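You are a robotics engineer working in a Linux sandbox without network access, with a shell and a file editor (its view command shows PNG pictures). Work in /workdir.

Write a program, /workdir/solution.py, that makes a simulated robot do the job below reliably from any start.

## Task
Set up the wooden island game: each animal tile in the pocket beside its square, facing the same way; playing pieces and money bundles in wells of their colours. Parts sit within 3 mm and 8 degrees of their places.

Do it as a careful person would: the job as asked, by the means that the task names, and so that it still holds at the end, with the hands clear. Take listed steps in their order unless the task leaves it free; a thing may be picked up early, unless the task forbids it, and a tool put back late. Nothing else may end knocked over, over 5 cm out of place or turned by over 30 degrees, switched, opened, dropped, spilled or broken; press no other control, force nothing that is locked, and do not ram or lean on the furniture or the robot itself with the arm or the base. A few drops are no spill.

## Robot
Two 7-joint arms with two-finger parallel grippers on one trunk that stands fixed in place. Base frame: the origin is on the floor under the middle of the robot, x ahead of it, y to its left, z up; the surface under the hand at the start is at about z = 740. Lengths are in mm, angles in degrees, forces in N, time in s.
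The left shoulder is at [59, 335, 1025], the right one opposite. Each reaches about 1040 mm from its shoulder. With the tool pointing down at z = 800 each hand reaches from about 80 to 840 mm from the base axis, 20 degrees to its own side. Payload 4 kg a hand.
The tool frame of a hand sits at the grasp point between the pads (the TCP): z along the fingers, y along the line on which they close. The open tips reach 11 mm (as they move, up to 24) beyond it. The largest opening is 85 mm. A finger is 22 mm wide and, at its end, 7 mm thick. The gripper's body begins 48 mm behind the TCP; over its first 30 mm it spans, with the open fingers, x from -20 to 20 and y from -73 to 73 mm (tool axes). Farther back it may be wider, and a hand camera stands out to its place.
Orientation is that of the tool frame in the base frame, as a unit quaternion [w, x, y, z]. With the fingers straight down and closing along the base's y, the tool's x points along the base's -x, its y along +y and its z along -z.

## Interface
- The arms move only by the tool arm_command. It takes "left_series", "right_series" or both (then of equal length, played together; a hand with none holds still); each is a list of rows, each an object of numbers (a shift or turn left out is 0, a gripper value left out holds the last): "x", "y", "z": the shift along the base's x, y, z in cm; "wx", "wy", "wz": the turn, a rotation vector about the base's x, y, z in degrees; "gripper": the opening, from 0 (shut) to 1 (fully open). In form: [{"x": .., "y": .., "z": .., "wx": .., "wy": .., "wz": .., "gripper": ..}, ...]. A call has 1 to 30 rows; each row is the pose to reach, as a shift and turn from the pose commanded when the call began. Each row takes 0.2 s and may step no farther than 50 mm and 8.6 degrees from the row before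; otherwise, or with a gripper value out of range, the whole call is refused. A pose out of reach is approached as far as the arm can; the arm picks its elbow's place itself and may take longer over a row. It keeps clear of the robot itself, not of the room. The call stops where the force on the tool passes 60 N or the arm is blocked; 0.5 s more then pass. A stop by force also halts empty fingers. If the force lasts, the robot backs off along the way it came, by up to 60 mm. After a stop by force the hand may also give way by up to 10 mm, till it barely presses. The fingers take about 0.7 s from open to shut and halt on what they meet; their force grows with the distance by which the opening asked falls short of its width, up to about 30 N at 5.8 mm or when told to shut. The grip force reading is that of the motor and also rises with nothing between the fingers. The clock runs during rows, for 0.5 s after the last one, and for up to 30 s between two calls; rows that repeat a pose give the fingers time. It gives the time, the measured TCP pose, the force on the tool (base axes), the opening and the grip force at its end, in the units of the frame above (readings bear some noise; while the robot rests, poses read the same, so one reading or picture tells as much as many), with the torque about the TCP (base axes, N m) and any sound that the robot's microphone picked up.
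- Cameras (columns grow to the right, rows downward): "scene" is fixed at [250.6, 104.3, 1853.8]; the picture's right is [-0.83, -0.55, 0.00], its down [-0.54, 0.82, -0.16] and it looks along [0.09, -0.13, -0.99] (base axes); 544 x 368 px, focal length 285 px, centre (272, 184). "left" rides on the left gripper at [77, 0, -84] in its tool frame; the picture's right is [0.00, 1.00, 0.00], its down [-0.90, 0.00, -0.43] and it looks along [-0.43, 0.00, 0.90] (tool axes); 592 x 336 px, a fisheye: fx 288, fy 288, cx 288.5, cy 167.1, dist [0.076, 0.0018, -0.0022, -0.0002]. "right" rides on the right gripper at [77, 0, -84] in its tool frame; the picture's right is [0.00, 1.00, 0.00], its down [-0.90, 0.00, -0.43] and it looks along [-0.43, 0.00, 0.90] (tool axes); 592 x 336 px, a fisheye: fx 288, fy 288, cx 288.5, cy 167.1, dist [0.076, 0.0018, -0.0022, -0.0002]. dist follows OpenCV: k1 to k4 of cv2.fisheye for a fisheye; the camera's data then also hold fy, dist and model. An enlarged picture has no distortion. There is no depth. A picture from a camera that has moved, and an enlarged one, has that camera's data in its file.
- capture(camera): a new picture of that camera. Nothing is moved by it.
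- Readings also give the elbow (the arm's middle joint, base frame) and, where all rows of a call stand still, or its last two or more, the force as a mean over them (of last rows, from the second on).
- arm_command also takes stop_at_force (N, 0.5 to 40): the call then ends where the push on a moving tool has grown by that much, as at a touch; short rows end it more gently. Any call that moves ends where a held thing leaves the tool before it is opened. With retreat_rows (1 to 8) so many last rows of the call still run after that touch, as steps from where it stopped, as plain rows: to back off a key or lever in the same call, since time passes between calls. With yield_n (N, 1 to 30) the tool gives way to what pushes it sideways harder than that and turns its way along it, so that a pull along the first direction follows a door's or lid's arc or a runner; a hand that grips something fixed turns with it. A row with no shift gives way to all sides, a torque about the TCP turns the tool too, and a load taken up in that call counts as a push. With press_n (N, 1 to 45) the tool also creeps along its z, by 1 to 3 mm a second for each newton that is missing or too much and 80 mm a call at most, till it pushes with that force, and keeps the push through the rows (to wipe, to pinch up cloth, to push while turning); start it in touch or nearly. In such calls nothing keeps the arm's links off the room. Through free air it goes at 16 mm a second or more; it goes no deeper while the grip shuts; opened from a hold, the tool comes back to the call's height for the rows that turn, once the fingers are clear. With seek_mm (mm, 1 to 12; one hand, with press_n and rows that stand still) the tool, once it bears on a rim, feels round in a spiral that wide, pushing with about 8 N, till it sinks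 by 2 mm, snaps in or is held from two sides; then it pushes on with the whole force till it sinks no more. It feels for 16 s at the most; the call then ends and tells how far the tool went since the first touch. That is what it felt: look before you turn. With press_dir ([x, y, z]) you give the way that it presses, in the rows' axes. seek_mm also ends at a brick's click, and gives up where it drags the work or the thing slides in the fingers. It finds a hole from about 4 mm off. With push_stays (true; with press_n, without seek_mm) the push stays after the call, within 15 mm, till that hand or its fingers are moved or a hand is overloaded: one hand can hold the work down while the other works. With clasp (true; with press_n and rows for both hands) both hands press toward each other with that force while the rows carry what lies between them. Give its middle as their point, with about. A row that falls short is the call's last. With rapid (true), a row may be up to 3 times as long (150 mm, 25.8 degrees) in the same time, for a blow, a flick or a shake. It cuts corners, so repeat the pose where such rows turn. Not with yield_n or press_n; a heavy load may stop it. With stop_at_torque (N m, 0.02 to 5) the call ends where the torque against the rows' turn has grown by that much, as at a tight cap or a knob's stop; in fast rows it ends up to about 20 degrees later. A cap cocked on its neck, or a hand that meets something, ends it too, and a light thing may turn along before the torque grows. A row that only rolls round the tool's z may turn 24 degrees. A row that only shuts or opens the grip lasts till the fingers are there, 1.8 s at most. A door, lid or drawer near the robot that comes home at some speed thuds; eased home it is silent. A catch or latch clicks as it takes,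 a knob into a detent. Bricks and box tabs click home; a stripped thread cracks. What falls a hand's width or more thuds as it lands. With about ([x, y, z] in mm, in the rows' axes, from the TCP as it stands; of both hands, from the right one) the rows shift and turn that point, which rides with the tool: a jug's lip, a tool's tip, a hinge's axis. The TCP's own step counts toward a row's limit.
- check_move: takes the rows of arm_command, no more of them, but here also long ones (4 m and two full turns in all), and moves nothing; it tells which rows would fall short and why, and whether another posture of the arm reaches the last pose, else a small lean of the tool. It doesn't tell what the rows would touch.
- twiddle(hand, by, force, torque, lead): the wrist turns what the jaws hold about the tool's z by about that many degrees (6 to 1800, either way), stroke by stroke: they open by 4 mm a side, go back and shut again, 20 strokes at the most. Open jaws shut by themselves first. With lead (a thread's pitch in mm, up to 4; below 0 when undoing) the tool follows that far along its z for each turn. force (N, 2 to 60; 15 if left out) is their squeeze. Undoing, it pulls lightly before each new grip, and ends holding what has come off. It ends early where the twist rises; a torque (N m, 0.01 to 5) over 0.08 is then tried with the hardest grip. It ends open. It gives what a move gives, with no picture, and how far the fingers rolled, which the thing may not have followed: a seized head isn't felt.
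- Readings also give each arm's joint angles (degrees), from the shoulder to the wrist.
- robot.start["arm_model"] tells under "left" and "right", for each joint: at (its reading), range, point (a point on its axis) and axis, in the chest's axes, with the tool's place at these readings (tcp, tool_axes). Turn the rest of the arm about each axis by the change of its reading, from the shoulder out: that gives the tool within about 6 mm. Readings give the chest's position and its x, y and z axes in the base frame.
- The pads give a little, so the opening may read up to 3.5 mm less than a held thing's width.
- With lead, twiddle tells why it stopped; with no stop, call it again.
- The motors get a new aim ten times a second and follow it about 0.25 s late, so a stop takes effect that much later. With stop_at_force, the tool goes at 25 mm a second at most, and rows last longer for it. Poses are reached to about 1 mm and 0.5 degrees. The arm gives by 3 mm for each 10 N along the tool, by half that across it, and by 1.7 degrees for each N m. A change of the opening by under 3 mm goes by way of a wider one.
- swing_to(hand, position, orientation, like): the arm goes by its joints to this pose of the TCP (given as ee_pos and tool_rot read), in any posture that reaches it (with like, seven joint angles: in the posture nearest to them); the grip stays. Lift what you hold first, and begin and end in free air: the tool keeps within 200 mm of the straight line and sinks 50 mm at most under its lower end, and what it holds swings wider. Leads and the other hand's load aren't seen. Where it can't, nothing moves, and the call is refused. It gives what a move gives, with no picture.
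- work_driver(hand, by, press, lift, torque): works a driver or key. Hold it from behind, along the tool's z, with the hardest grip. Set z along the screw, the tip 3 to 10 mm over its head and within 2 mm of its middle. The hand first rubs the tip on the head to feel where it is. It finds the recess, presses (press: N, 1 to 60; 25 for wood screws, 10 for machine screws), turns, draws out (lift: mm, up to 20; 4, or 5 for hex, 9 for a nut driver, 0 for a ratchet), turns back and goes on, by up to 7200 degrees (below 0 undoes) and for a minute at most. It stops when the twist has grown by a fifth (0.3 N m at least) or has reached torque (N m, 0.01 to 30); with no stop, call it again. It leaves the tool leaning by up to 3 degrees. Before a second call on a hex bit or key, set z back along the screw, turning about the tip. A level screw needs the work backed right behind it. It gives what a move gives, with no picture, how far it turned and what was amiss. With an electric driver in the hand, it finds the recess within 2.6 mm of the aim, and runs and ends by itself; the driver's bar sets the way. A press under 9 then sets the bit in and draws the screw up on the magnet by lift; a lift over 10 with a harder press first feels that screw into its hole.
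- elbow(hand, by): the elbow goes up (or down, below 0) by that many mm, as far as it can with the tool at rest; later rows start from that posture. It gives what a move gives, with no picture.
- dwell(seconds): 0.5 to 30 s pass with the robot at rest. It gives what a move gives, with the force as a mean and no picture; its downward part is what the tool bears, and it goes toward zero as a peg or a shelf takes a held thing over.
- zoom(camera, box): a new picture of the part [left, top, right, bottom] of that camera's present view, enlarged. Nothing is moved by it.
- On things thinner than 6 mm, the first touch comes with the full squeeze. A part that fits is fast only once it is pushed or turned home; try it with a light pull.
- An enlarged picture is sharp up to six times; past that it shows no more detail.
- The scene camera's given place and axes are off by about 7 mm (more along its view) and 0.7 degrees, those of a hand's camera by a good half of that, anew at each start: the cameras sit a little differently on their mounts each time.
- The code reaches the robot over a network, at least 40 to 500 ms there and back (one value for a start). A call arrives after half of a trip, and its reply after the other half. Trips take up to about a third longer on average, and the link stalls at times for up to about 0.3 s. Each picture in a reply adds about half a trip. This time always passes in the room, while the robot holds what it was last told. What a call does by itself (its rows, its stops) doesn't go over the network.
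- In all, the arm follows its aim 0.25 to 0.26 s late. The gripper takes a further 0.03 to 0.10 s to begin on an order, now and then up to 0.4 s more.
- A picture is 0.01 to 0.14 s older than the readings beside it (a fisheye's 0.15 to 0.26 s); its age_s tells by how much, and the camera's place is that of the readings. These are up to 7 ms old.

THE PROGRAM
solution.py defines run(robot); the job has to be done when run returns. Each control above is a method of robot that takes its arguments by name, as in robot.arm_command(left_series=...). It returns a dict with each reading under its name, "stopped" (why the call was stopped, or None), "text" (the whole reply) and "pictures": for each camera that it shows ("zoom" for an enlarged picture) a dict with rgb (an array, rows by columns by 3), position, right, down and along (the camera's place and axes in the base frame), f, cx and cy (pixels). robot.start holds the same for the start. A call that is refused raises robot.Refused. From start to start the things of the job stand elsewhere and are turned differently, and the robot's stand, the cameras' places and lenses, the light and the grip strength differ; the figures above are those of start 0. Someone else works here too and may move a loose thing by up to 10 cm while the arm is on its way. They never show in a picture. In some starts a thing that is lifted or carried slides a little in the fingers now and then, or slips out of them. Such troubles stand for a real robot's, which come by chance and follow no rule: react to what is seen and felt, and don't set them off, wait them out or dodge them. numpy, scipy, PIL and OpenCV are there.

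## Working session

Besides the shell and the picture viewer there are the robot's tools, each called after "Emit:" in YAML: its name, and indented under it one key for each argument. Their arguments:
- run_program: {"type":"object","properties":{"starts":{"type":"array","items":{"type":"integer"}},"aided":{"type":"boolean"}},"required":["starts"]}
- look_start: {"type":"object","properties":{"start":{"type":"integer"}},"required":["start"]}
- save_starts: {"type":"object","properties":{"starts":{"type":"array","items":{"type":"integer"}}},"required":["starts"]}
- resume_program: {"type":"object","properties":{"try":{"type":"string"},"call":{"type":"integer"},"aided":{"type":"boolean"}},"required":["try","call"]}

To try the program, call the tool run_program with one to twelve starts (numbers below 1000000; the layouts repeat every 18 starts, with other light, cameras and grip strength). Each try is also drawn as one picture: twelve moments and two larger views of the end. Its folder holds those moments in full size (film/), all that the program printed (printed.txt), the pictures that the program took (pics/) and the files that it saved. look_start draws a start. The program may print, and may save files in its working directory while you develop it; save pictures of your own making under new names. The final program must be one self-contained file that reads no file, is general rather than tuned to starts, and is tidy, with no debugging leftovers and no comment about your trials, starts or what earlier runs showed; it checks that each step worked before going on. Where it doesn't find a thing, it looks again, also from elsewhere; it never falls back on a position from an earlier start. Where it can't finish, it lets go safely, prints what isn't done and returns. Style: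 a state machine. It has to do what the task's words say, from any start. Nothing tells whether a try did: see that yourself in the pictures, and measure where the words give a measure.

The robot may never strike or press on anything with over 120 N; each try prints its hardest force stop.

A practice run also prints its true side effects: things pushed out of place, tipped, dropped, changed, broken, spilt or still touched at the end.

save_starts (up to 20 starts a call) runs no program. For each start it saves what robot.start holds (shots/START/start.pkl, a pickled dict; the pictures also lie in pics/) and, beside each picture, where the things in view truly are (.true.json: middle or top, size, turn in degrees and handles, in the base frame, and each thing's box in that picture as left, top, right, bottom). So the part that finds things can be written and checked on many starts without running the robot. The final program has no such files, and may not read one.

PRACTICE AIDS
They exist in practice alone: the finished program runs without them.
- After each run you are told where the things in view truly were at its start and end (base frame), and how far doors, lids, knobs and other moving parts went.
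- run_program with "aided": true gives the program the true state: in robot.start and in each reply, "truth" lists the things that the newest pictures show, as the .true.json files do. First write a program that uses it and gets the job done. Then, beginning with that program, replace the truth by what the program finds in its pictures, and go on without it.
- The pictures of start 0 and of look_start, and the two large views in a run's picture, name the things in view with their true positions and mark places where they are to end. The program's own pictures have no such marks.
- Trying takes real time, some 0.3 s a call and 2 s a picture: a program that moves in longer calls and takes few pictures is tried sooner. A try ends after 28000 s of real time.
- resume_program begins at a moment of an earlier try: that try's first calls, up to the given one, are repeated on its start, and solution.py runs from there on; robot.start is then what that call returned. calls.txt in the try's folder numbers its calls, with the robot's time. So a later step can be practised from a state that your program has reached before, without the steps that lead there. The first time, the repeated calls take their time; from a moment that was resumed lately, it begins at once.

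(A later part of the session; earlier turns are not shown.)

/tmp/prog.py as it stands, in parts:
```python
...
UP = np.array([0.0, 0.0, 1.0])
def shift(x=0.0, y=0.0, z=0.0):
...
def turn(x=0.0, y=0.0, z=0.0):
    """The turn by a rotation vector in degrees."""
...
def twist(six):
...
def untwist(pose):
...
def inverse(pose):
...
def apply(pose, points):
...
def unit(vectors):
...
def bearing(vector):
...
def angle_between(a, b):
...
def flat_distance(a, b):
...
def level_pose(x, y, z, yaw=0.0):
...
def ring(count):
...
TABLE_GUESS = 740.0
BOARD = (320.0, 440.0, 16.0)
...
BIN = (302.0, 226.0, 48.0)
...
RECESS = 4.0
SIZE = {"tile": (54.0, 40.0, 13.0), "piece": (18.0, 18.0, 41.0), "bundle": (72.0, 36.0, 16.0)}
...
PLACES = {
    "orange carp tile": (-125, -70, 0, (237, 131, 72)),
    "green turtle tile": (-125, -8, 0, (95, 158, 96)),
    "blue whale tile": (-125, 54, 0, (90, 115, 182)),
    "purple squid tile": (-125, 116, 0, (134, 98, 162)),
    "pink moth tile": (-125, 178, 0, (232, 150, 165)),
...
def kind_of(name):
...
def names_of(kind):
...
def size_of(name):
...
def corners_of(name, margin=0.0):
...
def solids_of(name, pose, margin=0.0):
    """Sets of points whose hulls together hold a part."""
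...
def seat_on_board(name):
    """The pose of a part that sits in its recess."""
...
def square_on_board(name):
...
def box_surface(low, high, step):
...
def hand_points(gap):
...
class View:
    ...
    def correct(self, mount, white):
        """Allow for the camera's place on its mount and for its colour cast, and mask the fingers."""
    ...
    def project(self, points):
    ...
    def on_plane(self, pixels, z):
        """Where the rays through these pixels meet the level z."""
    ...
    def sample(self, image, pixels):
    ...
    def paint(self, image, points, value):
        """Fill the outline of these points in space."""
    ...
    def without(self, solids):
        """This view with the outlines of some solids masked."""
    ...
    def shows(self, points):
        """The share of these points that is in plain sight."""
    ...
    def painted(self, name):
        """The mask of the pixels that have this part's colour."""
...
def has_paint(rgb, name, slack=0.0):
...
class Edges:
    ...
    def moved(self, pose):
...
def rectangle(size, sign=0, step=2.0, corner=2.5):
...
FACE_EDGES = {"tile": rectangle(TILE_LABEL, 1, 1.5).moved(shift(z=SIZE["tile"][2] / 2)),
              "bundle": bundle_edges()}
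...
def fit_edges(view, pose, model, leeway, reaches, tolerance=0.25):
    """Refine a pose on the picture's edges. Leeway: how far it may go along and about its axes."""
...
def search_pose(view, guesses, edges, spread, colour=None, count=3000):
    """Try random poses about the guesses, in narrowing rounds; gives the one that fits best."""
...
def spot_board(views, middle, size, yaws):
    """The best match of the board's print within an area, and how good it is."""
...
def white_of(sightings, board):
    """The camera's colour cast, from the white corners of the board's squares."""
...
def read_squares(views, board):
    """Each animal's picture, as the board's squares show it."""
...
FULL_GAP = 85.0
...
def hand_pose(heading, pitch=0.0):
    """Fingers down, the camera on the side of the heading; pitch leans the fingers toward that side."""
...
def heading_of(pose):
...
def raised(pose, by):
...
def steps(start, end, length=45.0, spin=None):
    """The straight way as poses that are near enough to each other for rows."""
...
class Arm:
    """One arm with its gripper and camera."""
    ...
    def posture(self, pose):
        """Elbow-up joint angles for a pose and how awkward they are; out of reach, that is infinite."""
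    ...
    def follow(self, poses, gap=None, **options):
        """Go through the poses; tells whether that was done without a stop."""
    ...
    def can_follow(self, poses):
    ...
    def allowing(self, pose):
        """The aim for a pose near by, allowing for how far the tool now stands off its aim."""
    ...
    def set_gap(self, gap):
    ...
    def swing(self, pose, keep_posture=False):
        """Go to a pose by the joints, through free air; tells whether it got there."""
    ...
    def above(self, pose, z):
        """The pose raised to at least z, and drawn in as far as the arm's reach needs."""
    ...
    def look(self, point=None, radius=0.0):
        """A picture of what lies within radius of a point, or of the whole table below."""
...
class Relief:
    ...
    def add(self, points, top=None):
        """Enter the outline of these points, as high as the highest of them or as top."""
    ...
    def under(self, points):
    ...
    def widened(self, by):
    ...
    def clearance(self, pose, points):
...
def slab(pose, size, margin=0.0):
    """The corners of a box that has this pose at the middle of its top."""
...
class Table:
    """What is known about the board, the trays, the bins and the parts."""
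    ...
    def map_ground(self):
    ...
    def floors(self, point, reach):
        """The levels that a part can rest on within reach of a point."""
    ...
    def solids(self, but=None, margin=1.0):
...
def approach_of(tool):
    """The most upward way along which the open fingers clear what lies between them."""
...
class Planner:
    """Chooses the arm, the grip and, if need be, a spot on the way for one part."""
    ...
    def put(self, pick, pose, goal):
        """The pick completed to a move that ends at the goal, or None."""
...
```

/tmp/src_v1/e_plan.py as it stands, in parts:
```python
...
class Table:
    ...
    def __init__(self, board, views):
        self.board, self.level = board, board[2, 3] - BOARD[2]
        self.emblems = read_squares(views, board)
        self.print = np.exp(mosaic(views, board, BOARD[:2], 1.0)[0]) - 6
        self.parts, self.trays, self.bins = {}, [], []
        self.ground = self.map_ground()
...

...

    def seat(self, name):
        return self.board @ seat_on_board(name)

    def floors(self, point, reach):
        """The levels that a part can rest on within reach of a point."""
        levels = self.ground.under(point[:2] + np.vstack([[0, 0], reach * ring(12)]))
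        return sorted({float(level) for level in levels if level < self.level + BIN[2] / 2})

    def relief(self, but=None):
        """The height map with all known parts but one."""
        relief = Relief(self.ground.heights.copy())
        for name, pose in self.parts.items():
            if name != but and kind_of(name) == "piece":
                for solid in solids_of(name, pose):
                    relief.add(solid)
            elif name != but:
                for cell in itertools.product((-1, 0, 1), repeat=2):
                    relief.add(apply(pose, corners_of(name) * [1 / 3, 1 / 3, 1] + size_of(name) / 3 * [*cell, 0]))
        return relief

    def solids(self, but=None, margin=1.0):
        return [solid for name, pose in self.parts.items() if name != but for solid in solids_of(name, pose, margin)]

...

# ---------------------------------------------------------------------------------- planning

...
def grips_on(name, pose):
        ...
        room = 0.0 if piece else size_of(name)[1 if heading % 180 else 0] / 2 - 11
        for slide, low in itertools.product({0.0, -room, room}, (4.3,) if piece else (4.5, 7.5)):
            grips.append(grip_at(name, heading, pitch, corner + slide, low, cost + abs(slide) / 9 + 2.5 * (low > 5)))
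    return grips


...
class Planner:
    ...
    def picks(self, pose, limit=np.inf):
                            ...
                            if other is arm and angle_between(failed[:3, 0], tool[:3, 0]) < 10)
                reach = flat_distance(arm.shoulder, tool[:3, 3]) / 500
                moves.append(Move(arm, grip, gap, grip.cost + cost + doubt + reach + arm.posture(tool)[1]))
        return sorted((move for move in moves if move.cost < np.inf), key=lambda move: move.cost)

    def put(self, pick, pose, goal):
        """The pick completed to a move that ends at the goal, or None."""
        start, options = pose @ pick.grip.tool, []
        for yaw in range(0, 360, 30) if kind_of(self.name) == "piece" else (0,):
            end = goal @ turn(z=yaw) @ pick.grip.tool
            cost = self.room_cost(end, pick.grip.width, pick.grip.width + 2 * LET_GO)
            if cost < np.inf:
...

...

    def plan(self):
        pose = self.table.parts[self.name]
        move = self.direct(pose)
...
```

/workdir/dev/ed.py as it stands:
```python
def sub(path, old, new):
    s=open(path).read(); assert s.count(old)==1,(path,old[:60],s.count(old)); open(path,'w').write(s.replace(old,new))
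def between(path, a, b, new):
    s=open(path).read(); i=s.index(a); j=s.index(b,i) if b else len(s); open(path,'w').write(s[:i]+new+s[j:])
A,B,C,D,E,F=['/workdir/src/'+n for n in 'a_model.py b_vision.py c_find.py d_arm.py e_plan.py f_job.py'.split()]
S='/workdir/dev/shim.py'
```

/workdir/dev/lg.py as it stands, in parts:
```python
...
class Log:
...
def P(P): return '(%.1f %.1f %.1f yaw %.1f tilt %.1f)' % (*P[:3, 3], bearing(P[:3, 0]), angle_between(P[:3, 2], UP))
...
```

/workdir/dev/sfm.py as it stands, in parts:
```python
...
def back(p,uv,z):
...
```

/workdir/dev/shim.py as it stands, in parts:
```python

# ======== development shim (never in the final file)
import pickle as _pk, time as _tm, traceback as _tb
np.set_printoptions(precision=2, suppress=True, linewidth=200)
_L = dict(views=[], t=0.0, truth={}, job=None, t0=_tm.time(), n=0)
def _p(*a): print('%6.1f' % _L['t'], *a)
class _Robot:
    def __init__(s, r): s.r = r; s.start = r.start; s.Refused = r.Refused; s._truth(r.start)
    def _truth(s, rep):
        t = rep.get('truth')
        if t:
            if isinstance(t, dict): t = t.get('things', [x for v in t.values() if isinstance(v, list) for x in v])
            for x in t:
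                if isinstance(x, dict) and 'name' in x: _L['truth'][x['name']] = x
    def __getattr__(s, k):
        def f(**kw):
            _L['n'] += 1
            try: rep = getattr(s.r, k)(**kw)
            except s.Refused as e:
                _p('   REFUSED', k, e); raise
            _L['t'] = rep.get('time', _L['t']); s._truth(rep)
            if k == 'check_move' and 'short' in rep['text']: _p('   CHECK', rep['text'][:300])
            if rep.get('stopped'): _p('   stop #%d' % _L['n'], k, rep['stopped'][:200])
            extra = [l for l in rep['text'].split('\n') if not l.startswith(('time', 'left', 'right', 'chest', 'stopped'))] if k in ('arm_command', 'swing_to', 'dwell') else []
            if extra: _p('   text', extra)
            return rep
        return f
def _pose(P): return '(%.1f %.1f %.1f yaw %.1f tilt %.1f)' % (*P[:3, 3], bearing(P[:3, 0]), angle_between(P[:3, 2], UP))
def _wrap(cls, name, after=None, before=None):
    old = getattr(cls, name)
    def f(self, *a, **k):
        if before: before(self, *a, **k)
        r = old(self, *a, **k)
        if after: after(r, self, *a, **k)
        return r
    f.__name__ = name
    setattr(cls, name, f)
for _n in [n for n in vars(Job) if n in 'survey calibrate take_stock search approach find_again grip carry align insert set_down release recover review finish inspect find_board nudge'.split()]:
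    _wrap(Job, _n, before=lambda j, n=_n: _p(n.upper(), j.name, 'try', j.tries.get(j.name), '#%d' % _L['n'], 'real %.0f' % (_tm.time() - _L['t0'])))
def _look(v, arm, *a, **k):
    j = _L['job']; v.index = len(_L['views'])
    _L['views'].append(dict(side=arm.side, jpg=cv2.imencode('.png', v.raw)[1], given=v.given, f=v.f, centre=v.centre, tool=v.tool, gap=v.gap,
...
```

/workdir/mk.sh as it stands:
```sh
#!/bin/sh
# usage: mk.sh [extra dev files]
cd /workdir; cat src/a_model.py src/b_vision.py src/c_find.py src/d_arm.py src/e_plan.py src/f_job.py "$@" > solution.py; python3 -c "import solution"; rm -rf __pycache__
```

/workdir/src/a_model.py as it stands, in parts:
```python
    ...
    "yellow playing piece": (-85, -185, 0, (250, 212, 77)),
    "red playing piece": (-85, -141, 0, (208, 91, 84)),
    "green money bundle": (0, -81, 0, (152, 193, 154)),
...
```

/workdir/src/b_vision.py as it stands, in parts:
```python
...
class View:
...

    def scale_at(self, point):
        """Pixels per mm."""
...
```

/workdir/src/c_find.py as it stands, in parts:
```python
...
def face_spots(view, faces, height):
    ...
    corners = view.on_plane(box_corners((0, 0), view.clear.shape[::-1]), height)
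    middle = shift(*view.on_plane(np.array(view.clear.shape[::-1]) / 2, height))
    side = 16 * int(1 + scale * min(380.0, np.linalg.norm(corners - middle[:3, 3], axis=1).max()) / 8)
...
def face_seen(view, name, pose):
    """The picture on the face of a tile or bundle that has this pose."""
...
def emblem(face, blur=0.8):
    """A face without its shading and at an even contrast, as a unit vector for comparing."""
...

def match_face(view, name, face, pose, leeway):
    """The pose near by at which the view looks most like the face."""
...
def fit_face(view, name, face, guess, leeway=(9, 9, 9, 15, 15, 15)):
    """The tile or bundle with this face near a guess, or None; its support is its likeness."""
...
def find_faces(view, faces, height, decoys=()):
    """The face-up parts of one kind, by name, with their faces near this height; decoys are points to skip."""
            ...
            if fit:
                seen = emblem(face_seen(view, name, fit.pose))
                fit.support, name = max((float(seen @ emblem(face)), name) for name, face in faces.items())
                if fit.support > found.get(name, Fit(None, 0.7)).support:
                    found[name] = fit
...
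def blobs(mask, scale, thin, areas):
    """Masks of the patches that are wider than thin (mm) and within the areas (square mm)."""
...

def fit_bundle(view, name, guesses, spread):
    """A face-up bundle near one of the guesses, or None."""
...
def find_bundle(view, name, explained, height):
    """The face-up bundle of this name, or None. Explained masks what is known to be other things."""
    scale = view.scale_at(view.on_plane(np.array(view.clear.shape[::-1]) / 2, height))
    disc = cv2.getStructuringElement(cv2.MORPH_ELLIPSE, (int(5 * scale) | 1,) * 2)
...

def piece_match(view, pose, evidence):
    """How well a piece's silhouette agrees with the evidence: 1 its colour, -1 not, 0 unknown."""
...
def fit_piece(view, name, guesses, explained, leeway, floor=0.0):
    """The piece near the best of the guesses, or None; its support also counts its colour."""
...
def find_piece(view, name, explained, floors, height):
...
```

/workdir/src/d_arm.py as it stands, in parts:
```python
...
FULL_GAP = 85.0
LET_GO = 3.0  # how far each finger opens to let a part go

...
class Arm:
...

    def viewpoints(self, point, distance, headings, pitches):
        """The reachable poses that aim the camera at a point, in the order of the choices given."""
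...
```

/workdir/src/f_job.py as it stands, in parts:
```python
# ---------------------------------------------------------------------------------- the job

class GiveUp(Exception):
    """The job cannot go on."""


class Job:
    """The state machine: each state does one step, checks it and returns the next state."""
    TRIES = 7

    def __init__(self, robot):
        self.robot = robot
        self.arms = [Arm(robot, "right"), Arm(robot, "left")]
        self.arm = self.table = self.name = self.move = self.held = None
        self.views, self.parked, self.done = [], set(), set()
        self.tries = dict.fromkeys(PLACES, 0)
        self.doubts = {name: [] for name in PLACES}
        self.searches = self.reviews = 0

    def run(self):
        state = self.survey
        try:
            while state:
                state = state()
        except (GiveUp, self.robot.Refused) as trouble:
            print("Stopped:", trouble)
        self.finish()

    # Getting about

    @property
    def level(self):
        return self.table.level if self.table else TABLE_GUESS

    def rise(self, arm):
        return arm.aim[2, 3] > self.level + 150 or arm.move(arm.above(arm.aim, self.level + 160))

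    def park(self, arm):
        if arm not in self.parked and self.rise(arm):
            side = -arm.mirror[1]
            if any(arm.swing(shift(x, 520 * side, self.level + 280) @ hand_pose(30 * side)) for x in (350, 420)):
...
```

```bash
cd /workdir; PYTHONPATH=dev python3 - <<'EOF'
from ed import *
sub(C,'''def match_face(''','''def tint(face):
    """A face's colours without their brightness, as a unit vector for comparing."""
    face = cv2.GaussianBlur(face - face.mean(2, keepdims=True), (0, 0), 1.5)
    return unit((face - face.mean((0, 1))).ravel())


def match_face(''')
sub(C,'''                seen = emblem(face_seen(view, name, fit.pose))
                fit.support, name = max((float(seen @ emblem(face)), name) for name, face in faces.items())
''','''                seen = face_seen(view, name, fit.pose)
                fit.support, name = max((float(emblem(seen) @ emblem(face) + tint(seen) @ tint(face)) / 2, name)
                                        for name, face in faces.items())
''')
between(C,'def fit_bundle(','def piece_match(','''def has_ground(view, name, pose):
    """Whether a bundle at this pose shows the ground colour of the one with this name."""
    ground = rectangle((54, 26), step=4).moved(shift(-6, 0, SIZE["bundle"][2] / 2)).points
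    colour = cv2.dilate(np.float32(has_paint(view.rgb, name, 0.25)), np.ones((3, 3)))
    return view.sample(colour, view.project(apply(pose, ground))).mean() > 0.6


def find_bundle(view, name, explained, height):
    """The face-up bundle of this name, by colour and outline, or None. Explained masks other things."""
    scale = view.scale_at(view.aim_on(height))
    disc = cv2.getStructuringElement(cv2.MORPH_ELLIPSE, (int(5 * scale) | 1,) * 2)
    mask = cv2.morphologyEx(np.uint8(view.painted(name) & ~explained), cv2.MORPH_CLOSE, disc)
    colour = cv2.dilate(np.float32(has_paint(view.rgb, name, 0.25)), np.ones((3, 3)))
    edges, fits = FACE_EDGES["bundle"], []
    for blob, way in itertools.product(blobs(mask, scale, 10, (600, 6000)), (0, 180)):
        points = view.on_plane(np.argwhere(blob)[:, ::-1], height)
        yaw = bearing(np.linalg.eigh(np.cov(points[:, :2].T))[1][:, 1])
        guess = level_pose(*points.mean(0), yaw + way) @ shift(8, 0, -SIZE["bundle"][2] / 2)
        pose = search_pose(view, [guess], edges, (6, 3.5, 6, 7, 5, 7), colour)
        fit = fit_edges(view, pose, edges, (9, 9, 20, 12, 12, 12), (1.2, 0.8, 0.5))
        if fit.support > 0.72 and fit.seen > 0.6 and has_ground(view, name, fit.pose):
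            fits.append(fit)
    return max(fits, key=lambda fit: fit.support, default=None)


''')
sub(C,"view.scale_at(view.on_plane(np.array(view.clear.shape[::-1]) / 2, height))","view.scale_at(view.aim_on(height))")
sub(C,"shift(*view.on_plane(np.array(view.clear.shape[::-1]) / 2, height))","shift(*view.aim_on(height))")
sub(B,'''    def scale_at(''','''    def aim_on(self, z):
        """The point of the level z that lies in the middle of the picture."""
        return self.on_plane(np.array(self.clear.shape[::-1]) / 2, z)

    def scale_at(''')
sub(E,'''        self.emblems = read_squares(views, board)
''','''        self.faces, self.face_merits = read_squares(views, board), {}
''')
between(E,'    def seat(self','    def floors(','''    def seat(self, name):
        return self.board @ seat_on_board(name)

    def on_board(self, pose, margin=0.0):
        return bool((np.abs(apply(inverse(self.board), pose[:3, 3])[:2]) < np.array(BOARD[:2]) / 2 + margin).all())

    def sight_board(self, view, hidden=(), afar=False):
        """The board's fit in this view, or None. The board is noted there, with what lies on it."""
        view, guess = view.without(self.solids() + list(hidden)), self.board
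        if afar:
            guess = spot_board([view], guess, (800, 800), range(-45, 46, 3))[1]
        fit = fit_board(view, guess)
        if fit:
            board = level_pose(*fit.pose[:2, 3], self.board[2, 3], bearing(fit.pose[:3, 0]))
            self.parts.update({name: board @ inverse(self.board) @ pose
                               for name, pose in self.parts.items() if self.on_board(pose)})
            self.board = board
            self.ground = self.map_ground()
        return fit

''')
between(E,'    def solids(self','# ---------------------------------------------------------------------------------- planning','''    def solids(self):
        return [solid for name, pose in self.parts.items() for solid in solids_of(name, pose, 1.0)]

    def explained(self, view, name, others):
        """The mask of what may have this part's colour and is known to be something else."""
        plane = np.array([[0, 1, (1 - BOARD[0]) / 2], [1, 0, (1 - BOARD[1]) / 2], [0, 0, 0], [0, 0, 1]])
        camera = np.array([[view.f, 0, view.centre[0], 0], [0, view.f, view.centre[1], 0], [0, 0, 1, 0]])
        printed = cv2.dilate(np.uint8(has_paint(self.print, name, 0.2)), np.ones((5, 5)))
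        mask = cv2.warpPerspective(printed, camera @ inverse(view.pose) @ self.board @ plane, view.clear.shape[::-1])
        for pose in self.bins:
            view.paint(mask, slab(pose, BIN, 2), 1)
        for other, pose in others.items():
            if other != name and kind_of(other) != "piece":
                view.paint(mask, apply(pose, corners_of(other, 1.0)), 1)
        return mask > 0

    def find(self, view, wanted=None):
        """The fits of the parts that this view shows; the wanted one is looked for harder."""
        height = min(float(self.ground.under(view.aim_on(self.level))) / 2 + self.level / 2 + 17, self.level + 25)
        tiles = {name: face for name, face in self.faces.items() if kind_of(name) == "tile"}
        squares = [(self.board @ square_on_board(name))[:3, 3] for name in tiles]
        found = find_faces(view, tiles, height, squares)
        for name in names_of("bundle") + names_of("piece"):
            others = {other: pose for other, pose in self.parts.items() if self.on_board(pose)}
            explained = self.explained(view, name, others | {other: fit.pose for other, fit in found.items()})
            if kind_of(name) == "piece":
                fit = find_piece(view, name, explained, self.floors, height)
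            else:
                fit = find_bundle(view, name, explained, height + 3)
                fit = fit and self.learn_face(view, name, fit)
            if fit:
                found[name] = fit
        for more in (4, 18) if wanted in self.faces else ():
            if wanted not in found:
                faces = tiles if wanted in tiles else {wanted: self.faces[wanted]}
                fit = find_faces(view, faces, height + more, squares).get(wanted)
                if fit and (wanted in tiles or has_ground(view, wanted, fit.pose)):
                    found[wanted] = fit
        return found

    def learn_face(self, view, name, fit):
        """Keep the clearest picture of a bundle's face; a poorer fit is checked against that."""
        merit = fit.support ** 4 * fit.seen ** 2 * view.scale_at(fit.pose[:3, 3])
        if merit <= self.face_merits.get(name, 0.0):
            return fit_face(view, name, self.faces[name], fit.pose)
        self.faces[name], self.face_merits[name] = face_seen(view, name, fit.pose), merit
        return fit

    def track(self, view, name, guess, sink=3.0):
        """The fit of a part that is thought to be near a pose, and within sink of its height; or None."""
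        if kind_of(name) != "piece":
            starts = [guess] + [guess @ shift(x, y) for x, y in 4 * ring(6)]
            fits = (fit_face(view, name, self.faces[name], start, (5, 5, sink + 2, 8, 8, 8)) for start in starts)
            return next(filter(None, fits), None)
        guesses = [guess @ twist([x, y, 0, *lean, 0]) for x in (-2, 0, 2) for y in (-2, 0, 2)
                   for lean in np.vstack([[0, 0], 11 * ring(8)])]
        return fit_piece(view, name, guesses, self.explained(view, name, {}), (3, 3, sink, 8, 8, 0))

    def seated(self, view, name):
        """Whether this view shows the part down in its recess."""
        board = self.sight_board(view, solids_of(name, self.seat(name), 3.0))
        if not board:
            return False
        seat = board.pose @ seat_on_board(name)
        if kind_of(name) == "piece":
            fit = fit_piece(view, name, [seat], self.explained(view, name, {}), (3, 3, 0.05, 0.05, 0.05, 0),
                            self.board[2, 3] + 1)
        else:
            fit = name in self.faces and fit_face(view, name, self.faces[name], seat, (3, 3, 3, 5, 5, 5))
        if not fit:
            return False
        errors = apply(inverse(seat) @ fit.pose, corners_of(name)) - corners_of(name)
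        return bool(np.linalg.norm(errors.mean(0)[:2]) < 1.8 and np.abs(errors).max() < 2.5)


''')
sub(E,'(4.3,) if piece else (4.5, 7.5)','(4.3, 6.5) if piece else (4.5, 7.5)')
sub(E,'''                reach = flat_distance(arm.shoulder, tool[:3, 3]) / 500
''','''                reach = flat_distance(arm.shoulder, tool[:3, 3]) / 500 + 0.8 * (not arm.hovers_over(tool))
''')
sub(E,'''        start, options = pose @ pick.grip.tool, []
''','''        start, options = pose @ pick.grip.tool, []
        if self.relief.clearance(goal, box_surface(*corners_of(self.name, -1.0)[[0, -1]], 6.0)) < -RECESS - 1:
            return None
''')
sub(E,'''    def plan(self):
''','''    def aside(self, move, pose):
        """The move that takes a held part from this pose to the nearest free spot, or None."""
        spots = sorted(self.spots(), key=lambda spot: flat_distance(spot[:3, 3], pose[:3, 3]))
        yaw = 0.0 if kind_of(self.name) == "piece" else bearing(pose[:3, 0])
        found = next(filter(None, (self.put(move, pose, spot @ turn(z=yaw)) for spot in spots)), None)
        return found and replace(found, final=False)

    def plan(self):
''')
open(E,'a').write('''def next_probe(misses):
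    """How far a recess most likely lies from where it is seen, after misses at these offsets."""
    grid = 0.25 * (np.indices((25, 25)).reshape(2, -1).T - 12)
    near = lambda spot: np.linalg.norm(grid - spot, axis=1) < 0.7
    belief = np.exp(-np.linalg.norm(grid, axis=1) / 0.6)
    for miss in misses:
        belief[near(miss)] *= 0.2
    return max(grid, key=lambda spot: belief[near(spot)].sum())


''')
sub(D,'''    def viewpoints(''','''    def hovers_over(self, tool):
        """Whether the hand can go straight down to this pose."""
        return (flat_distance(tool[:3, 3], self.aim[:3, 3]) < 45 and self.aim[2, 3] - tool[2, 3] < 130
                and angle_between(tool[:3, 0], self.aim[:3, 0]) < 35)

    def viewpoints(''')
open(F,'w').write('''# ---------------------------------------------------------------------------------- the job

class GiveUp(Exception):
    """The job cannot go on."""


class Job:
    """The state machine: each state does one step, checks it and returns the next state."""
    TRIES, PROBES, REVIEWS = 8, 10, 3

    def __init__(self, robot):
        self.robot = robot
        self.arms = [Arm(robot, "right"), Arm(robot, "left")]
        self.arm = self.table = self.name = self.move = None
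        self.held = None  # the pose of the held part in the tool's frame
        self.views, self.parked, self.done = [], set(), set()
        self.misses = []  # the tool's poses where the held part met its recess's rim
        self.tries = dict.fromkeys(PLACES, 0)
        self.doubts = {name: [] for name in PLACES}
        self.searches = self.reviews = self.detours = 0
        self.stopping = False

    def run(self):
        state = self.survey
        while state:
            try:
                state = state()
            except (GiveUp, self.robot.Refused) as trouble:
                print("Stopped:", trouble)
                state, self.stopping = None if self.stopping else self.finish, True
        for name in PLACES:
            if name not in self.done:
                print(f"Not done: the {name} was not seen in its place.")

    # Getting about

    @property
    def level(self):
        return self.table.level if self.table else TABLE_GUESS

    @property
    def carried(self):
        return self.arm.pose @ self.held

    def rise(self, arm):
        return arm.aim[2, 3] > self.level + 150 or arm.move(arm.above(arm.aim, self.level + 160))

    def park(self, arm):
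        if arm not in self.parked and self.rise(arm):
            side = -arm.mirror[1]
            if any(arm.swing(shift(x, 520 * side, self.level + 280) @ hand_pose(30 * side)) for x in (350, 420)):
                self.parked.add(arm)
        return arm in self.parked

    def way_to(self, arm, end, margin):
        """Rows up, across and down to a pose, no higher than is needed; None if out of reach."""
        start, points = arm.aim, hand_points(round(arm.gap))
        spin = arm.spin(raised(start, 30), raised(end, 30))
        if spin is None:
            return None
        if self.held is not None:
            points = np.vstack([points, apply(self.held, box_surface(*corners_of(self.name)[[0, -1]], 8.0))])
        if any(name not in self.table.parts for name in names_of("piece")):
            margin += SIZE["piece"][2]
        relief = self.table.relief(but=self.name if self.held is not None else None).widened(10)
        z = margin + max(pose[2, 3] - relief.clearance(pose, points) for pose in [start] + steps(start, end, 12, spin))
        up, over = arm.above(start, z), arm.above(end, z)
        return steps(start, up, 25) + [up] + steps(up, over, 45, spin) + [over] + steps(over, end, 20) + [end]

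    def go(self, arm, pose):
        """Bring an empty hand to a pose, with the other one out of the way; tells whether it got there."""
        joints, strain = arm.posture(pose)
        if strain == np.inf or not all(self.park(other) for other in self.arms if other is not arm):
            return False
        self.arm = arm
        self.parked.discard(arm)
        if self.table and np.abs(joints - arm.joints).max() < 30:
            way = self.way_to(arm, pose, 12)
            if way and arm.follow(way, FULL_GAP):
                return True
        high = arm.above(pose, self.level + 160)
        return (self.rise(arm) and arm.swing(high)
                and (np.allclose(high, pose) and arm.gap > 80 or arm.move(pose, FULL_GAP, rest=1)))

    def look_at(self, point, distance, headings=(0,), pitches=(25, 12, 40, 0), radius=None, arm=None):
        """A view of a point from the first of the viewpoints that an arm gets to, or None."""
        nearest = sorted(self.arms, key=lambda other: flat_distance(other.shoulder, point) - 150 * (other is self.arm))
        for arm in [arm] if arm else nearest:
            for pose in arm.viewpoints(point, distance, headings, pitches)[:3]:
                if self.go(arm, pose):
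                    return arm.look(point if radius else None, radius)
        return None

    def sees_part(self, view, harder=True):
        """Note where this view shows parts; tells whether the present one is among them."""
        parts, found = self.table.parts, self.table.find(view, self.name if harder else None)
        for name, fit in found.items():
            near = name not in parts or flat_distance(parts[name][:3, 3], fit.pose[:3, 3]) < 120
            if name not in self.done and (near or name == self.name or kind_of(name) != "piece"):
                parts[name] = fit.pose
        return self.name in found

    def sees_seated(self, view):
        """Whether the view shows the present part in its seat; if so, it is done."""
        if self.table.seated(view, self.name):
            self.table.parts[self.name] = self.table.seat(self.name)
            self.done.add(self.name)
        return self.name in self.done

    def lost_hold(self):
        return self.arm.gap < self.move.grip.width - SQUEEZE + 2.5

    # The states: taking stock

    def survey(self):
        """Photograph the whole table from above."""
        for arm in self.arms:
            side = -arm.mirror[1]
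            for x, y in ((330, 450), (650, 450), (650, 150), (330, 150)):
                pitches = (25, 12, 40) if x > 400 else (12, 0)
                view = self.look_at((x, y * side, self.level), 410, (20 * side * self.searches,), pitches, arm=arm)
                if view:
                    self.views.append((arm, view))
        return self.calibrate

    def calibrate(self):
        """Find the board, and on its print the cameras' places and colour casts."""
        views = [view for _, view in self.views]
        score, board = spot_board(views, shift(500, 0, self.level + BOARD[2]), (1000, 1300), range(-180, 180, 4))
        cameras = {arm: score > 0.15 and self.sightings(arm, board) for arm in self.arms[::-1]}
        if not all(cameras.values()):
            self.searches += 1
            if self.searches > 2:
                raise GiveUp("the cameras could not be calibrated on the board")
            self.views.clear()
            return self.survey
        mounts, board, _ = calibrate(*cameras.values())
        for (arm, sightings), mount in zip(cameras.items(), mounts):
            arm.mount, arm.white = mount, white_of(sightings, board)
            self.views += [(arm, view) for view, _ in sightings]
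        for arm, view in self.views:
            view.correct(arm.mount, arm.white)
        self.table = Table(board, [view for _, view in self.views])
        return self.take_stock

    def sightings(self, arm, board):
        """Views of the board from several sides that agree with each other, with their fits; or None."""
        side, sightings = -arm.mirror[1], []
        for heading, pitch, distance in ((-95, 10, 250), (-20, 42, 270), (50, 8, 230), (0, 20, 300), (-60, 30, 300)):
            view = self.look_at(board[:3, 3] + [0, 40 * side, 0], distance,
                                [(heading + more) * side for more in (0, -15, 15)], (pitch, pitch + 8), 260, arm)
            fit = view and fit_board(view, spot_board([view], board, (640, 640), (-3, 0, 3))[1], loose=True)
            if fit:
                sightings.append((view, fit))
            if len(sightings) >= 3 and calibrate(sightings)[2] < 0.7:
                return sightings
        return None

    def take_stock(self):
        """Find the parts in the pictures taken so far."""
        best = {}
        for _, view in self.views:
            for name, fit in self.table.find(view).items():
                merit = fit.support * fit.seen * view.scale_at(fit.pose[:3, 3]) ** 0.2
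                if merit > best.get(name, 0.0):
                    best[name], self.table.parts[name] = merit, fit.pose
        self.views.clear()
        return self.choose

    def choose(self):
        """Take the next part: what lies loose on the board, then tiles, pieces and bundles, the nearest first."""
        def rank(name):
            pose, delay = self.table.parts.get(name), max(self.tries[name] - 3, 0)
            if pose is None:
                return list(SIZE).index(kind_of(name)) + delay, np.inf
            way = flat_distance(pose[:3, 3], self.arm.pose[:3, 3]) + flat_distance(pose[:3, 3], self.arm.shoulder)
            return (-1 if self.table.on_board(pose) else list(SIZE).index(kind_of(name))) + delay, way

        waiting = [name for name in PLACES if name not in self.done and self.tries[name] < self.TRIES]
        if not waiting:
            return self.review
        self.name = min(waiting, key=rank)
        self.tries[self.name] += 1
        return self.approach if self.name in self.table.parts else self.search

    def find_again(self):
        """Look around the place where the part was last known."""
        point = np.r_[self.table.parts.pop(self.name)[:2, 3], self.level + 20]
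        for distance, headings in ((230, (heading_of(self.arm.aim), 0, 40, -40)), (290, (70, -70, 110, -110)),
                                   (180, (0, 180, 140, -140))):
            view = self.look_at(point, distance, headings, (12, 25, 0, 40), 0.65 * distance)
            if view and self.sees_part(view):
                return self.choose
        return self.search

    def search(self):
        """Look over the table for a part that is missing, from new viewpoints each time."""
        self.searches += 1
        offset, headings = 60 * ring(5)[2 * self.searches % 5], np.roll([0, 50, -50], self.searches)
        for index, y in enumerate(np.array([450, 225, 0, -225, -450]) * -self.arm.mirror[1]):
            for x in (330, 530, 740)[::-1 if index % 2 else 1]:
                view = self.look_at(np.r_[np.add((x, y), offset), self.level], 330, headings)
                if view:
                    self.table.faces = read_squares([view], self.table.board) | self.table.faces
                    if self.sees_part(view):
                        return self.approach
        self.tries[self.name] += 1
        return self.choose

    # The states: moving one part

    def approach(self):
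        """Hover over the part, look closely, and settle on the move."""
        table, name = self.table, self.name
        for _ in range(4):
            pose = table.parts[name]
            move = Planner(table, self.arms, name, self.doubts[name]).plan()
            if not move:
                self.tries[name] = max(self.tries[name], 4)
                return self.find_again
            tool = pose @ move.grip.tool
            hover = raised(tool, 55)
            hover = move.arm.above(hover, hover[2, 3] + 14 - table.relief().widened(8).clearance(hover, hand_points(85)))
            if not self.go(move.arm, hover):
                self.doubts[name].append((move.arm, tool, 10.0))
                continue
            view = move.arm.look(pose[:3, 3], 95)
            if flat_distance(pose[:3, 3], table.seat(name)[:3, 3]) < 15 and self.sees_seated(view):
                return self.choose
            if not self.sees_part(view, harder=False):
                fit = table.track(view, name, pose)
                if not fit:
                    return self.find_again
                table.parts[name] = fit.pose
            self.move = Planner(table, [move.arm], name, self.doubts[name]).plan()
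            if self.move and move.arm.hovers_over(table.parts[name] @ self.move.grip.tool):
                return self.grip
        return self.choose

    def grip(self):
        """Go down around the part, close on it and check its width."""
        arm, move, pose = self.arm, self.move, self.table.parts[self.name]
        tool = pose @ move.grip.tool
        ready, hover = shift(*(size_of(self.name)[2] + 6) * approach_of(tool)) @ tool, arm.aim
        down = arm.move(ready, move.gap, 20, rest=3) and arm.move(arm.allowing(tool), length=4, rest=1, stop_at_force=4)
        if down:
            if np.linalg.norm(arm.pose[:3, 3] - tool[:3, 3]) > 1.2:
                arm.move(arm.allowing(tool), rest=1, stop_at_force=4)
            arm.set_gap(move.grip.width - SQUEEZE)
            if -4.5 < arm.gap - move.grip.width < 2.5:
                self.held, self.misses, self.detours = inverse(arm.pose) @ pose, [], 0
                self.held[1, 3] = 0.0
                return self.carry
        gone = down and self.lost_hold()
        if not gone:
            self.doubts[self.name].append((arm, tool, 1.0))
        arm.set_gap(move.gap)
        arm.follow(steps(arm.aim, ready) + steps(ready, hover))
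        return self.find_again if gone else self.choose

    def carry(self):
        """Bring the part to just over its goal."""
        arm = self.arm
        end = raised(self.move.goal @ inverse(self.held), 20)
        way = self.way_to(arm, end, 14)
        if way and arm.can_follow(way):
            arrived = arm.follow(way)
        else:
            arrived = (self.rise(arm) and not self.lost_hold() and arm.swing(arm.above(end, self.level + 160))
                       and not self.lost_hold() and arm.move(end, length=25, rest=1))
        self.table.parts[self.name] = self.carried
        if self.lost_hold():
            return self.recover
        if arrived:
            return self.align
        self.detours += 1
        return self.carry if self.detours < 2 else self.set_aside

    def align(self):
        """Measure the part in the fingers against the board."""
        table, name = self.table, self.name
        view = self.arm.look(self.carried[:3, 3], 85)
        if self.lost_hold():
            return self.recover
        fit = table.track(view, name, self.carried, 0.1 if self.misses else 3.0)
        if not fit and name in table.faces:
            fit = find_faces(view, {name: table.faces[name]}, self.carried[2, 3] + size_of(name)[2] / 2).get(name)
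        if fit:
            self.held = inverse(self.arm.pose) @ fit.pose
        if self.move.final:
            if not fit and name in table.faces:
                return self.set_aside
            board = table.sight_board(view, solids_of(name, self.carried, 2.0))
            if not board:
                return self.find_board
            self.move.goal = board.pose @ seat_on_board(name)
        if kind_of(name) == "piece":
            self.move.goal = self.move.goal @ turn(z=untwist(inverse(self.move.goal) @ self.carried)[5])
        return self.insert if self.move.final else self.set_down

    def find_board(self):
        """The board does not show where it was: look for it from higher up."""
        arm, table = self.arm, self.table
        self.detours += 1
        if self.detours > 3 or not arm.move(arm.above(arm.aim, self.level + 130 + 40 * self.detours)):
            return self.recover if self.lost_hold() else self.set_aside
        before = table.board
        if table.sight_board(arm.look(table.board[:3, 3], 300), solids_of(self.name, self.carried, 2.0), afar=True):
            self.move.goal = table.board @ inverse(before) @ self.move.goal
            return self.carry
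        return self.find_board

    def insert(self):
        """Lower the part gently, and tell by the depth whether it went into its recess."""
        arm, goal = self.arm, self.move.goal
        probe = next_probe([((tool @ self.held) - goal)[:2, 3] for tool in self.misses])
        end = shift(*probe) @ goal @ inverse(self.held)
        over = raised(end, RECESS + 5)
        if not arm.swing(over, keep_posture=True) and not arm.move(over, length=10, rest=2):
            return self.recover if self.lost_hold() else self.set_aside
        arm.move(raised(arm.aim, -RECESS - 8), length=1.0, stop_at_force=3)
        self.table.parts[self.name] = self.carried
        if self.lost_hold():
            return self.recover
        height = self.carried[2, 3] - goal[2, 3]
        if height < RECESS / 2:
            return self.release
        self.held = inverse(arm.pose) @ raised(self.carried, RECESS - height)
        self.misses.append(arm.pose)
        arm.move(raised(arm.aim, 12), length=6, rest=1)
        return self.align if len(self.misses) < self.PROBES else self.set_aside

    def set_aside(self):
        """The part cannot go to its goal as it is held: choose a free spot, or else what lies below."""
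        self.move.final = False
        self.doubts[self.name].append((self.arm, self.arm.pose, 1.0))
        move = self.detours < 6 and Planner(self.table, [self.arm], self.name, []).aside(self.move, self.carried)
        self.detours += 3
        if move:
            self.move = move
            return self.carry
        return self.put_below

    def put_below(self):
        """Make what lies right below the part its goal."""
        drop = self.table.relief(but=self.name).clearance(self.carried, corners_of(self.name))
        self.move.goal, self.move.final = raised(self.carried, -drop), False
        return self.set_down

    def set_down(self):
        """Lower the part until it rests."""
        arm = self.arm
        end = self.move.goal @ inverse(self.held)
        if arm.move(raised(end, 8), length=20, rest=1):
            arm.move(arm.allowing(raised(end, -12)), length=1.0, stop_at_force=2.5)
        self.tries[self.name] -= 0.5
        return self.release

    def release(self):
        """Let go and draw back."""
        arm = self.arm
        self.table.parts[self.name], self.held = self.carried, None
        arm.set_gap(self.move.grip.width + 2 * LET_GO)
        arm.move(raised(arm.aim, size_of(self.name)[2] + 8), length=10)
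        if self.stopping:
            return self.finish
        return self.inspect if self.move.final else self.choose

    def inspect(self):
        """See that the part sits in its recess."""
        self.arm.move(raised(self.arm.aim, 18), FULL_GAP, 6)
        self.sees_seated(self.arm.look(self.table.seat(self.name)[:3, 3], 80))
        return self.choose

    def recover(self):
        """The part has left the fingers: lift and open them, then look where it went."""
        self.table.parts[self.name], self.held = self.carried, None
        self.arm.move(self.arm.above(self.arm.aim, self.level + 110))
        self.arm.set_gap(FULL_GAP)
        return self.find_again

    # The states: the end

    def review(self):
        """Look over the board once more; a part that is not seen in its seat is taken up again."""
        table, unseen = self.table, set(self.done)
        self.reviews += 1
        for x, y in np.array([[-80, 120], [80, 120], [80, -120], [-80, -120]]) * [1, -self.arm.mirror[1]]:
            view = self.look_at(apply(table.board, (x, y, 0)), 200, (0, 40, -40), (12, 25, 0), 135)
            if view and (table.sight_board(view) or table.sight_board(view, afar=True)):
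                unseen -= {name for name in unseen
                           if view.shows(apply(table.seat(name), corners_of(name))) > 0.99 and table.seated(view, name)}
        self.done -= unseen
        for self.name in sorted(unseen):
            for headings in ((0, 40, -40), (90, -90)):
                view = self.look_at(table.seat(self.name)[:3, 3], 150, headings, (0, 12, 25), 80)
                if view and self.sees_seated(view):
                    break
            else:
                self.tries[self.name] = min(self.tries[self.name], 3)
        return self.choose if unseen - self.done and self.reviews < self.REVIEWS else self.finish

    def finish(self):
        """Put down what is held and take the hands clear."""
        self.stopping = True
        if self.held is not None:
            return self.put_below
        for arm in self.arms:
            self.park(arm)
        return None


def run(robot):
    Job(robot).run()
''')
sub(D,'''LET_GO = 3.0''','''SQUEEZE = 9.0  # how much less than a part's width the fingers are told to open
LET_GO = 3.0''')
open(S,'w').write('''

# ======== development shim (never in the final file)
import pickle as _pk, time as _tm, traceback as _tb
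np.set_printoptions(precision=2, suppress=True, linewidth=200)
_L = dict(views=[], t=0.0, truth={}, job=None, t0=_tm.time(), n=0)
_CAP = 1700
def _p(*a): print('%6.1f' % _L['t'], *a)
def _v(a): return '[' + ' '.join('%.1f' % x for x in a) + ']'
class _Robot:
    def __init__(s, r): s.r = r; s.start = r.start; s.Refused = r.Refused; s._truth(r.start)
    def _truth(s, rep):
        t = rep.get('truth')
        if t:
            if isinstance(t, dict): t = t.get('things', [x for v in t.values() if isinstance(v, list) for x in v])
            for x in t:
                if isinstance(x, dict) and 'name' in x: _L['truth'][x['name']] = x
    def __getattr__(s, k):
        def f(**kw):
            _L['n'] += 1
            if _L['t'] > _CAP and not _L['job'].stopping: raise GiveUp('dev time cap')
            try: rep = getattr(s.r, k)(**kw)
            except s.Refused as e:
                _p('   REFUSED', k, e); raise
            _L['t'] = rep.get('time', _L['t']); s._truth(rep)
            if k == 'check_move' and 'short' in rep['text']: _p('   CHECK', rep['text'][:300])
            if rep.get('stopped') and 'as much as was asked' not in rep['stopped']: _p('   STOP #%d' % _L['n'], k, rep['stopped'][:200])
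            extra = [l for l in rep['text'].split('\\n') if not l.startswith(('time', 'left', 'right', 'chest', 'stopped'))] if k in ('arm_command', 'swing_to', 'dwell') else []
            if extra: _p('   TEXT', extra)
            return rep
        return f
def _pose(P): return '(%.1f %.1f %.1f yaw %.1f tilt %.1f)' % (*P[:3, 3], bearing(P[:3, 0]), angle_between(P[:3, 2], UP))
def _wrap(cls, name, after=None, before=None):
    old = getattr(cls, name)
    def f(self, *a, **k):
        if before: before(self, *a, **k)
        r = old(self, *a, **k)
        if after: after(r, self, *a, **k)
        return r
    f.__name__ = name
    setattr(cls, name, f)
for _n in [n for n in vars(Job) if n in 'survey calibrate take_stock search approach find_again grip carry align insert set_down release recover review finish inspect find_board set_aside put_below'.split()]:
    _wrap(Job, _n, before=lambda j, n=_n: _p(n.upper(), j.name, 'try', j.tries.get(j.name), '#%d' % _L['n'], 'real %.0f' % (_tm.time() - _L['t0'])))
_wrap(Job, 'take_stock', after=lambda r, j: _p('   STOCK missing', [n for n in PLACES if n not in j.table.parts], 'bad', [(n, _err(n, p)) for n, p in j.table.parts.items() if n in _L['truth'] and np.linalg.norm(p[:3, 3] - _L['truth'][n]['centre']) > 7]))
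def _look(v, arm, *a, **k):
    j = _L['job']; v.index = len(_L['views'])
    _L['views'].append(dict(side=arm.side, jpg=cv2.imencode('.png', v.raw)[1], given=v.given, f=v.f, centre=v.centre, tool=v.tool, gap=v.gap, board=j.table and j.table.board,
                            name=j.name, held=j.held, parts=dict(j.table.parts) if j.table else {}, truth=dict(_L['truth']), done=set(j.done)))
    _p('   view', v.index, arm.side, 'f %.0f' % v.f, 'j', _v(arm.joints))
_wrap(Arm, 'look', after=_look)
def _err(n, P):
    t = _L['truth'].get(n)
    return '' if not t else 'err %s' % _v(P[:3, 3] - t['centre'])
_wrap(Table, 'find', after=lambda r, *a, **k: [_p('   found', n, _pose(f.pose), '%.2f %.2f' % (f.support, f.seen), _err(n, f.pose)) for n, f in r.items()])
_wrap(Table, 'track', after=lambda f, t, v, n, g, *a, **k: _p('   track', n, *((_pose(f.pose), _v(untwist(inverse(g) @ f.pose)), '%.2f %.2f' % (f.support, f.seen), _err(n, f.pose)) if f else ['NONE'])))
_wrap(Table, 'seated', after=lambda r, t, v, n, *a, **k: _p('   SEATED' if r else '   NOT SEATED', n, _err(n, t.seat(n))))
_wrap(Table, '__init__', after=lambda r, t, *a: _p('   board', _pose(t.board), 'trays', [_pose(p) for p in t.trays], 'bins', [_pose(p) for p in t.bins], len(t.faces), [(_v(untwist(a.mount)), a.white) for a in _L['job'].arms]))
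def _plan(m, pl, *a):
    _p('   plan', *((m.arm.side, 'head %.0f pitch %.0f' % (heading_of(m.grip.tool), np.degrees(np.arcsin(m.grip.tool[2, 0]))), _v(m.grip.tool[:3, 3]), 'w', float(m.grip.width), 'gap', float(m.gap), 'cost %.1f' % m.cost, 'final' if m.final else 'RELAY ' + _pose(m.goal)) if m else ['NONE']), '%.1fs' % (_tm.time() - pl.t0))
for _n in ('plan', 'aside'): _wrap(Planner, _n, before=lambda pl, *a: setattr(pl, 't0', _tm.time()), after=_plan)
_wrap(Arm, 'follow', after=lambda r, arm, poses, gap=None, **k: _p('   rows', len(poses), r, 'guard' if k else '', 'off', _v(arm.pose[:3, 3] - poses[-1][:3, 3]), 'gap', arm.gap, 'F', _v(arm.force)))
_wrap(Arm, 'swing', after=lambda r, arm, pose, *a, **k: _p('   swing', r, arm.side, _v(pose[:3, 3]), 'off', _v(arm.pose[:3, 3] - pose[:3, 3])))
def _ins(r, j):
    if j.held is not None: _p('   IN' if r.__name__ == 'release' else '   MISS', j.name, _v(untwist(inverse(j.move.goal) @ j.carried)))
_wrap(Job, 'insert', after=_ins)
_fb = fit_board
def fit_board(view, guess, loose=False):
    f = _fb(view, guess, loose); _p('   boardfit', *((_pose(f.pose), '%.2f' % f.support, len(f.matches[0])) if f else ['NONE'])); return f
_cal = calibrate
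def calibrate(*s):
    r = _cal(*s); _p('   cal', [_v(untwist(m)) for m in r[0]], _pose(r[1]), '%.2f' % r[2]); return r
def run(robot):
    j = _L['job'] = Job(_Robot(robot))
    try: j.run()
    except Exception: print('CRASH', _tb.format_exc())
    t = j.table
    _pk.dump(dict(views=_L['views'], cal={a.side: (a.mount, a.white) for a in j.arms}, table=t and {k: v for k, v in vars(t).items() if k != 'ground'}), open('log.pkl', 'wb'))
    _p('END done', len(j.done), 'tries', {k: v for k, v in j.tries.items() if v != 1}, 'real %.0f' % (_tm.time() - _L['t0']))
''')
EOF
./mk.sh dev/shim.py; df -h /workdir | tail -1; du -sh runs/009_start0
cat > /tmp/a.py <<'EOF'
sys_path=__import__('sys').path.insert(0,'/workdir/dev')
from lg import *
import time
L=Log(9); T0=L.table()
V=[L.view(i) for i in range(14)]
cams=[[(v,fit_board(v,T0.board,True)) for v in V[a:a+3]] for a in (8,11)]
print([[f and round(f.support,2) for v,f in c] for c in cams])
for c in ([cams[0]],[cams[1]],cams):
    r=calibrate(*c); print([untwist(m) for m in r[0]],P(r[1]),r[2])
V=[L.view(i) for i in range(14)]
T=Table(r[1],V); tr=L.recs[20]['truth']
t0=time.time()
for v in V:
    for n,f in T.find(v).items():
        e=f.pose[:3,3]-tr[n]['centre'] if n in tr else np.zeros(3)
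        if np.abs(e).max()>5: print('bad',n,e,f.support)
        T.parts[n]=f.pose
print(time.time()-t0,[n for n in PLACES if n not in T.parts],T.face_merits)
for i in (162,198,204,210): T.find(L.view(i))
print(T.face_merits)
for i in (46,51,56,60,63,87,93,125,146,152,158,164,200,206,212):
    v=L.view(i); T.parts=dict(v.rec['parts']); n=v.rec['name']; print(i,n,T.seated(v,n),P(T.board))
for i in (125,126,127,151,152,157,158,213):
    v=L.view(i); T.parts=dict(v.rec['parts']); T.sight_board(v); print(i,{n[:9]:(P(f.pose),round(f.support,2)) for n,f in T.find(v).items() if kind_of(n)!='tile'}, v.rec['truth']['red playing piece']['centre'])
EOF
python3 /tmp/a.py
```

```text
/dev/vda        252G  1.9G   80G   3% /
255M	runs/009_start0
[[np.float64(0.98), np.float64(0.97), np.float64(0.98)], [np.float64(0.97), np.float64(0.97), np.float64(0.97)]]
[array([ 1.48, -3.86,  4.71, -0.23, -0.02,  0.12])] (463.2 20.2 755.6 yaw -0.2 tilt 0.0) 0.24708984753767171
[array([ 0.19, -1.38,  2.36,  0.13,  0.28, -0.18])] (463.1 19.2 754.9 yaw 0.1 tilt 0.0) 0.24172826612124979
[array([ 1.87, -3.9 ,  4.84, -0.2 , -0.05,  0.13]), array([ 0.12, -1.  ,  1.99,  0.23,  0.23,  0.18])] (463.3 19.7 755.2 yaw -0.2 tilt 0.0) 0.5481413331130505
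40.81567716598511 [] {'purple money bundle': np.float64(1.0466982481983302), 'green money bundle': np.float64(1.1918301643796334), 'blue money bundle': np.float64(1.1883483391109613), 'pink money bundle': np.float64(1.171720838026067)}
{'purple money bundle': np.float64(2.6945714518962185), 'green money bundle': np.float64(2.727060448784594), 'blue money bundle': np.float64(2.5636417220711287), 'pink money bundle': np.float64(2.6223022318606954)}
46 black hen tile True (463.4 19.4 755.2 yaw 0.1 tilt 0.0)
51 beige crab tile False (463.2 20.1 755.2 yaw -0.1 tilt 0.0)
56 beige crab tile False (463.5 20.3 755.2 yaw -0.2 tilt 0.0)
60 beige crab tile True (463.6 20.3 755.2 yaw -0.2 tilt 0.0)
63 purple squid tile True (463.1 19.6 755.2 yaw 0.1 tilt 0.0)
87 pink moth tile False (460.3 18.7 755.2 yaw -0.6 tilt 0.0)
93 pink moth tile False (470.0 14.6 755.2 yaw -0.7 tilt 0.0)
125 red playing piece False (468.0 12.6 755.2 yaw -0.6 tilt 0.0)
146 blue playing piece True (468.6 14.7 755.2 yaw -0.9 tilt 0.0)
152 green playing piece True (466.8 15.5 755.2 yaw -1.2 tilt 0.0)
158 yellow playing piece True (467.0 15.8 755.2 yaw -1.2 tilt 0.0)
164 green money bundle True (467.2 15.0 755.2 yaw -0.5 tilt 0.0)
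200 purple money bundle False (467.6 17.6 755.2 yaw -0.3 tilt 0.0)
206 blue money bundle True (463.2 18.3 755.2 yaw -0.6 tilt 0.0)
212 pink money bundle True (463.4 18.4 755.2 yaw -0.6 tilt 0.0)
125 {} [402.0, -130.0, 764.0]
126 {} [402.0, -130.0, 764.0]
127 {} [402.0, -130.0, 764.0]
151 {} [402.0, -129.0, 764.0]
152 {} [400.0, -128.0, 764.0]
157 {} [400.0, -128.0, 764.0]
158 {} [400.0, -128.0, 764.0]
213 {} [398.0, -126.0, 764.0]
```

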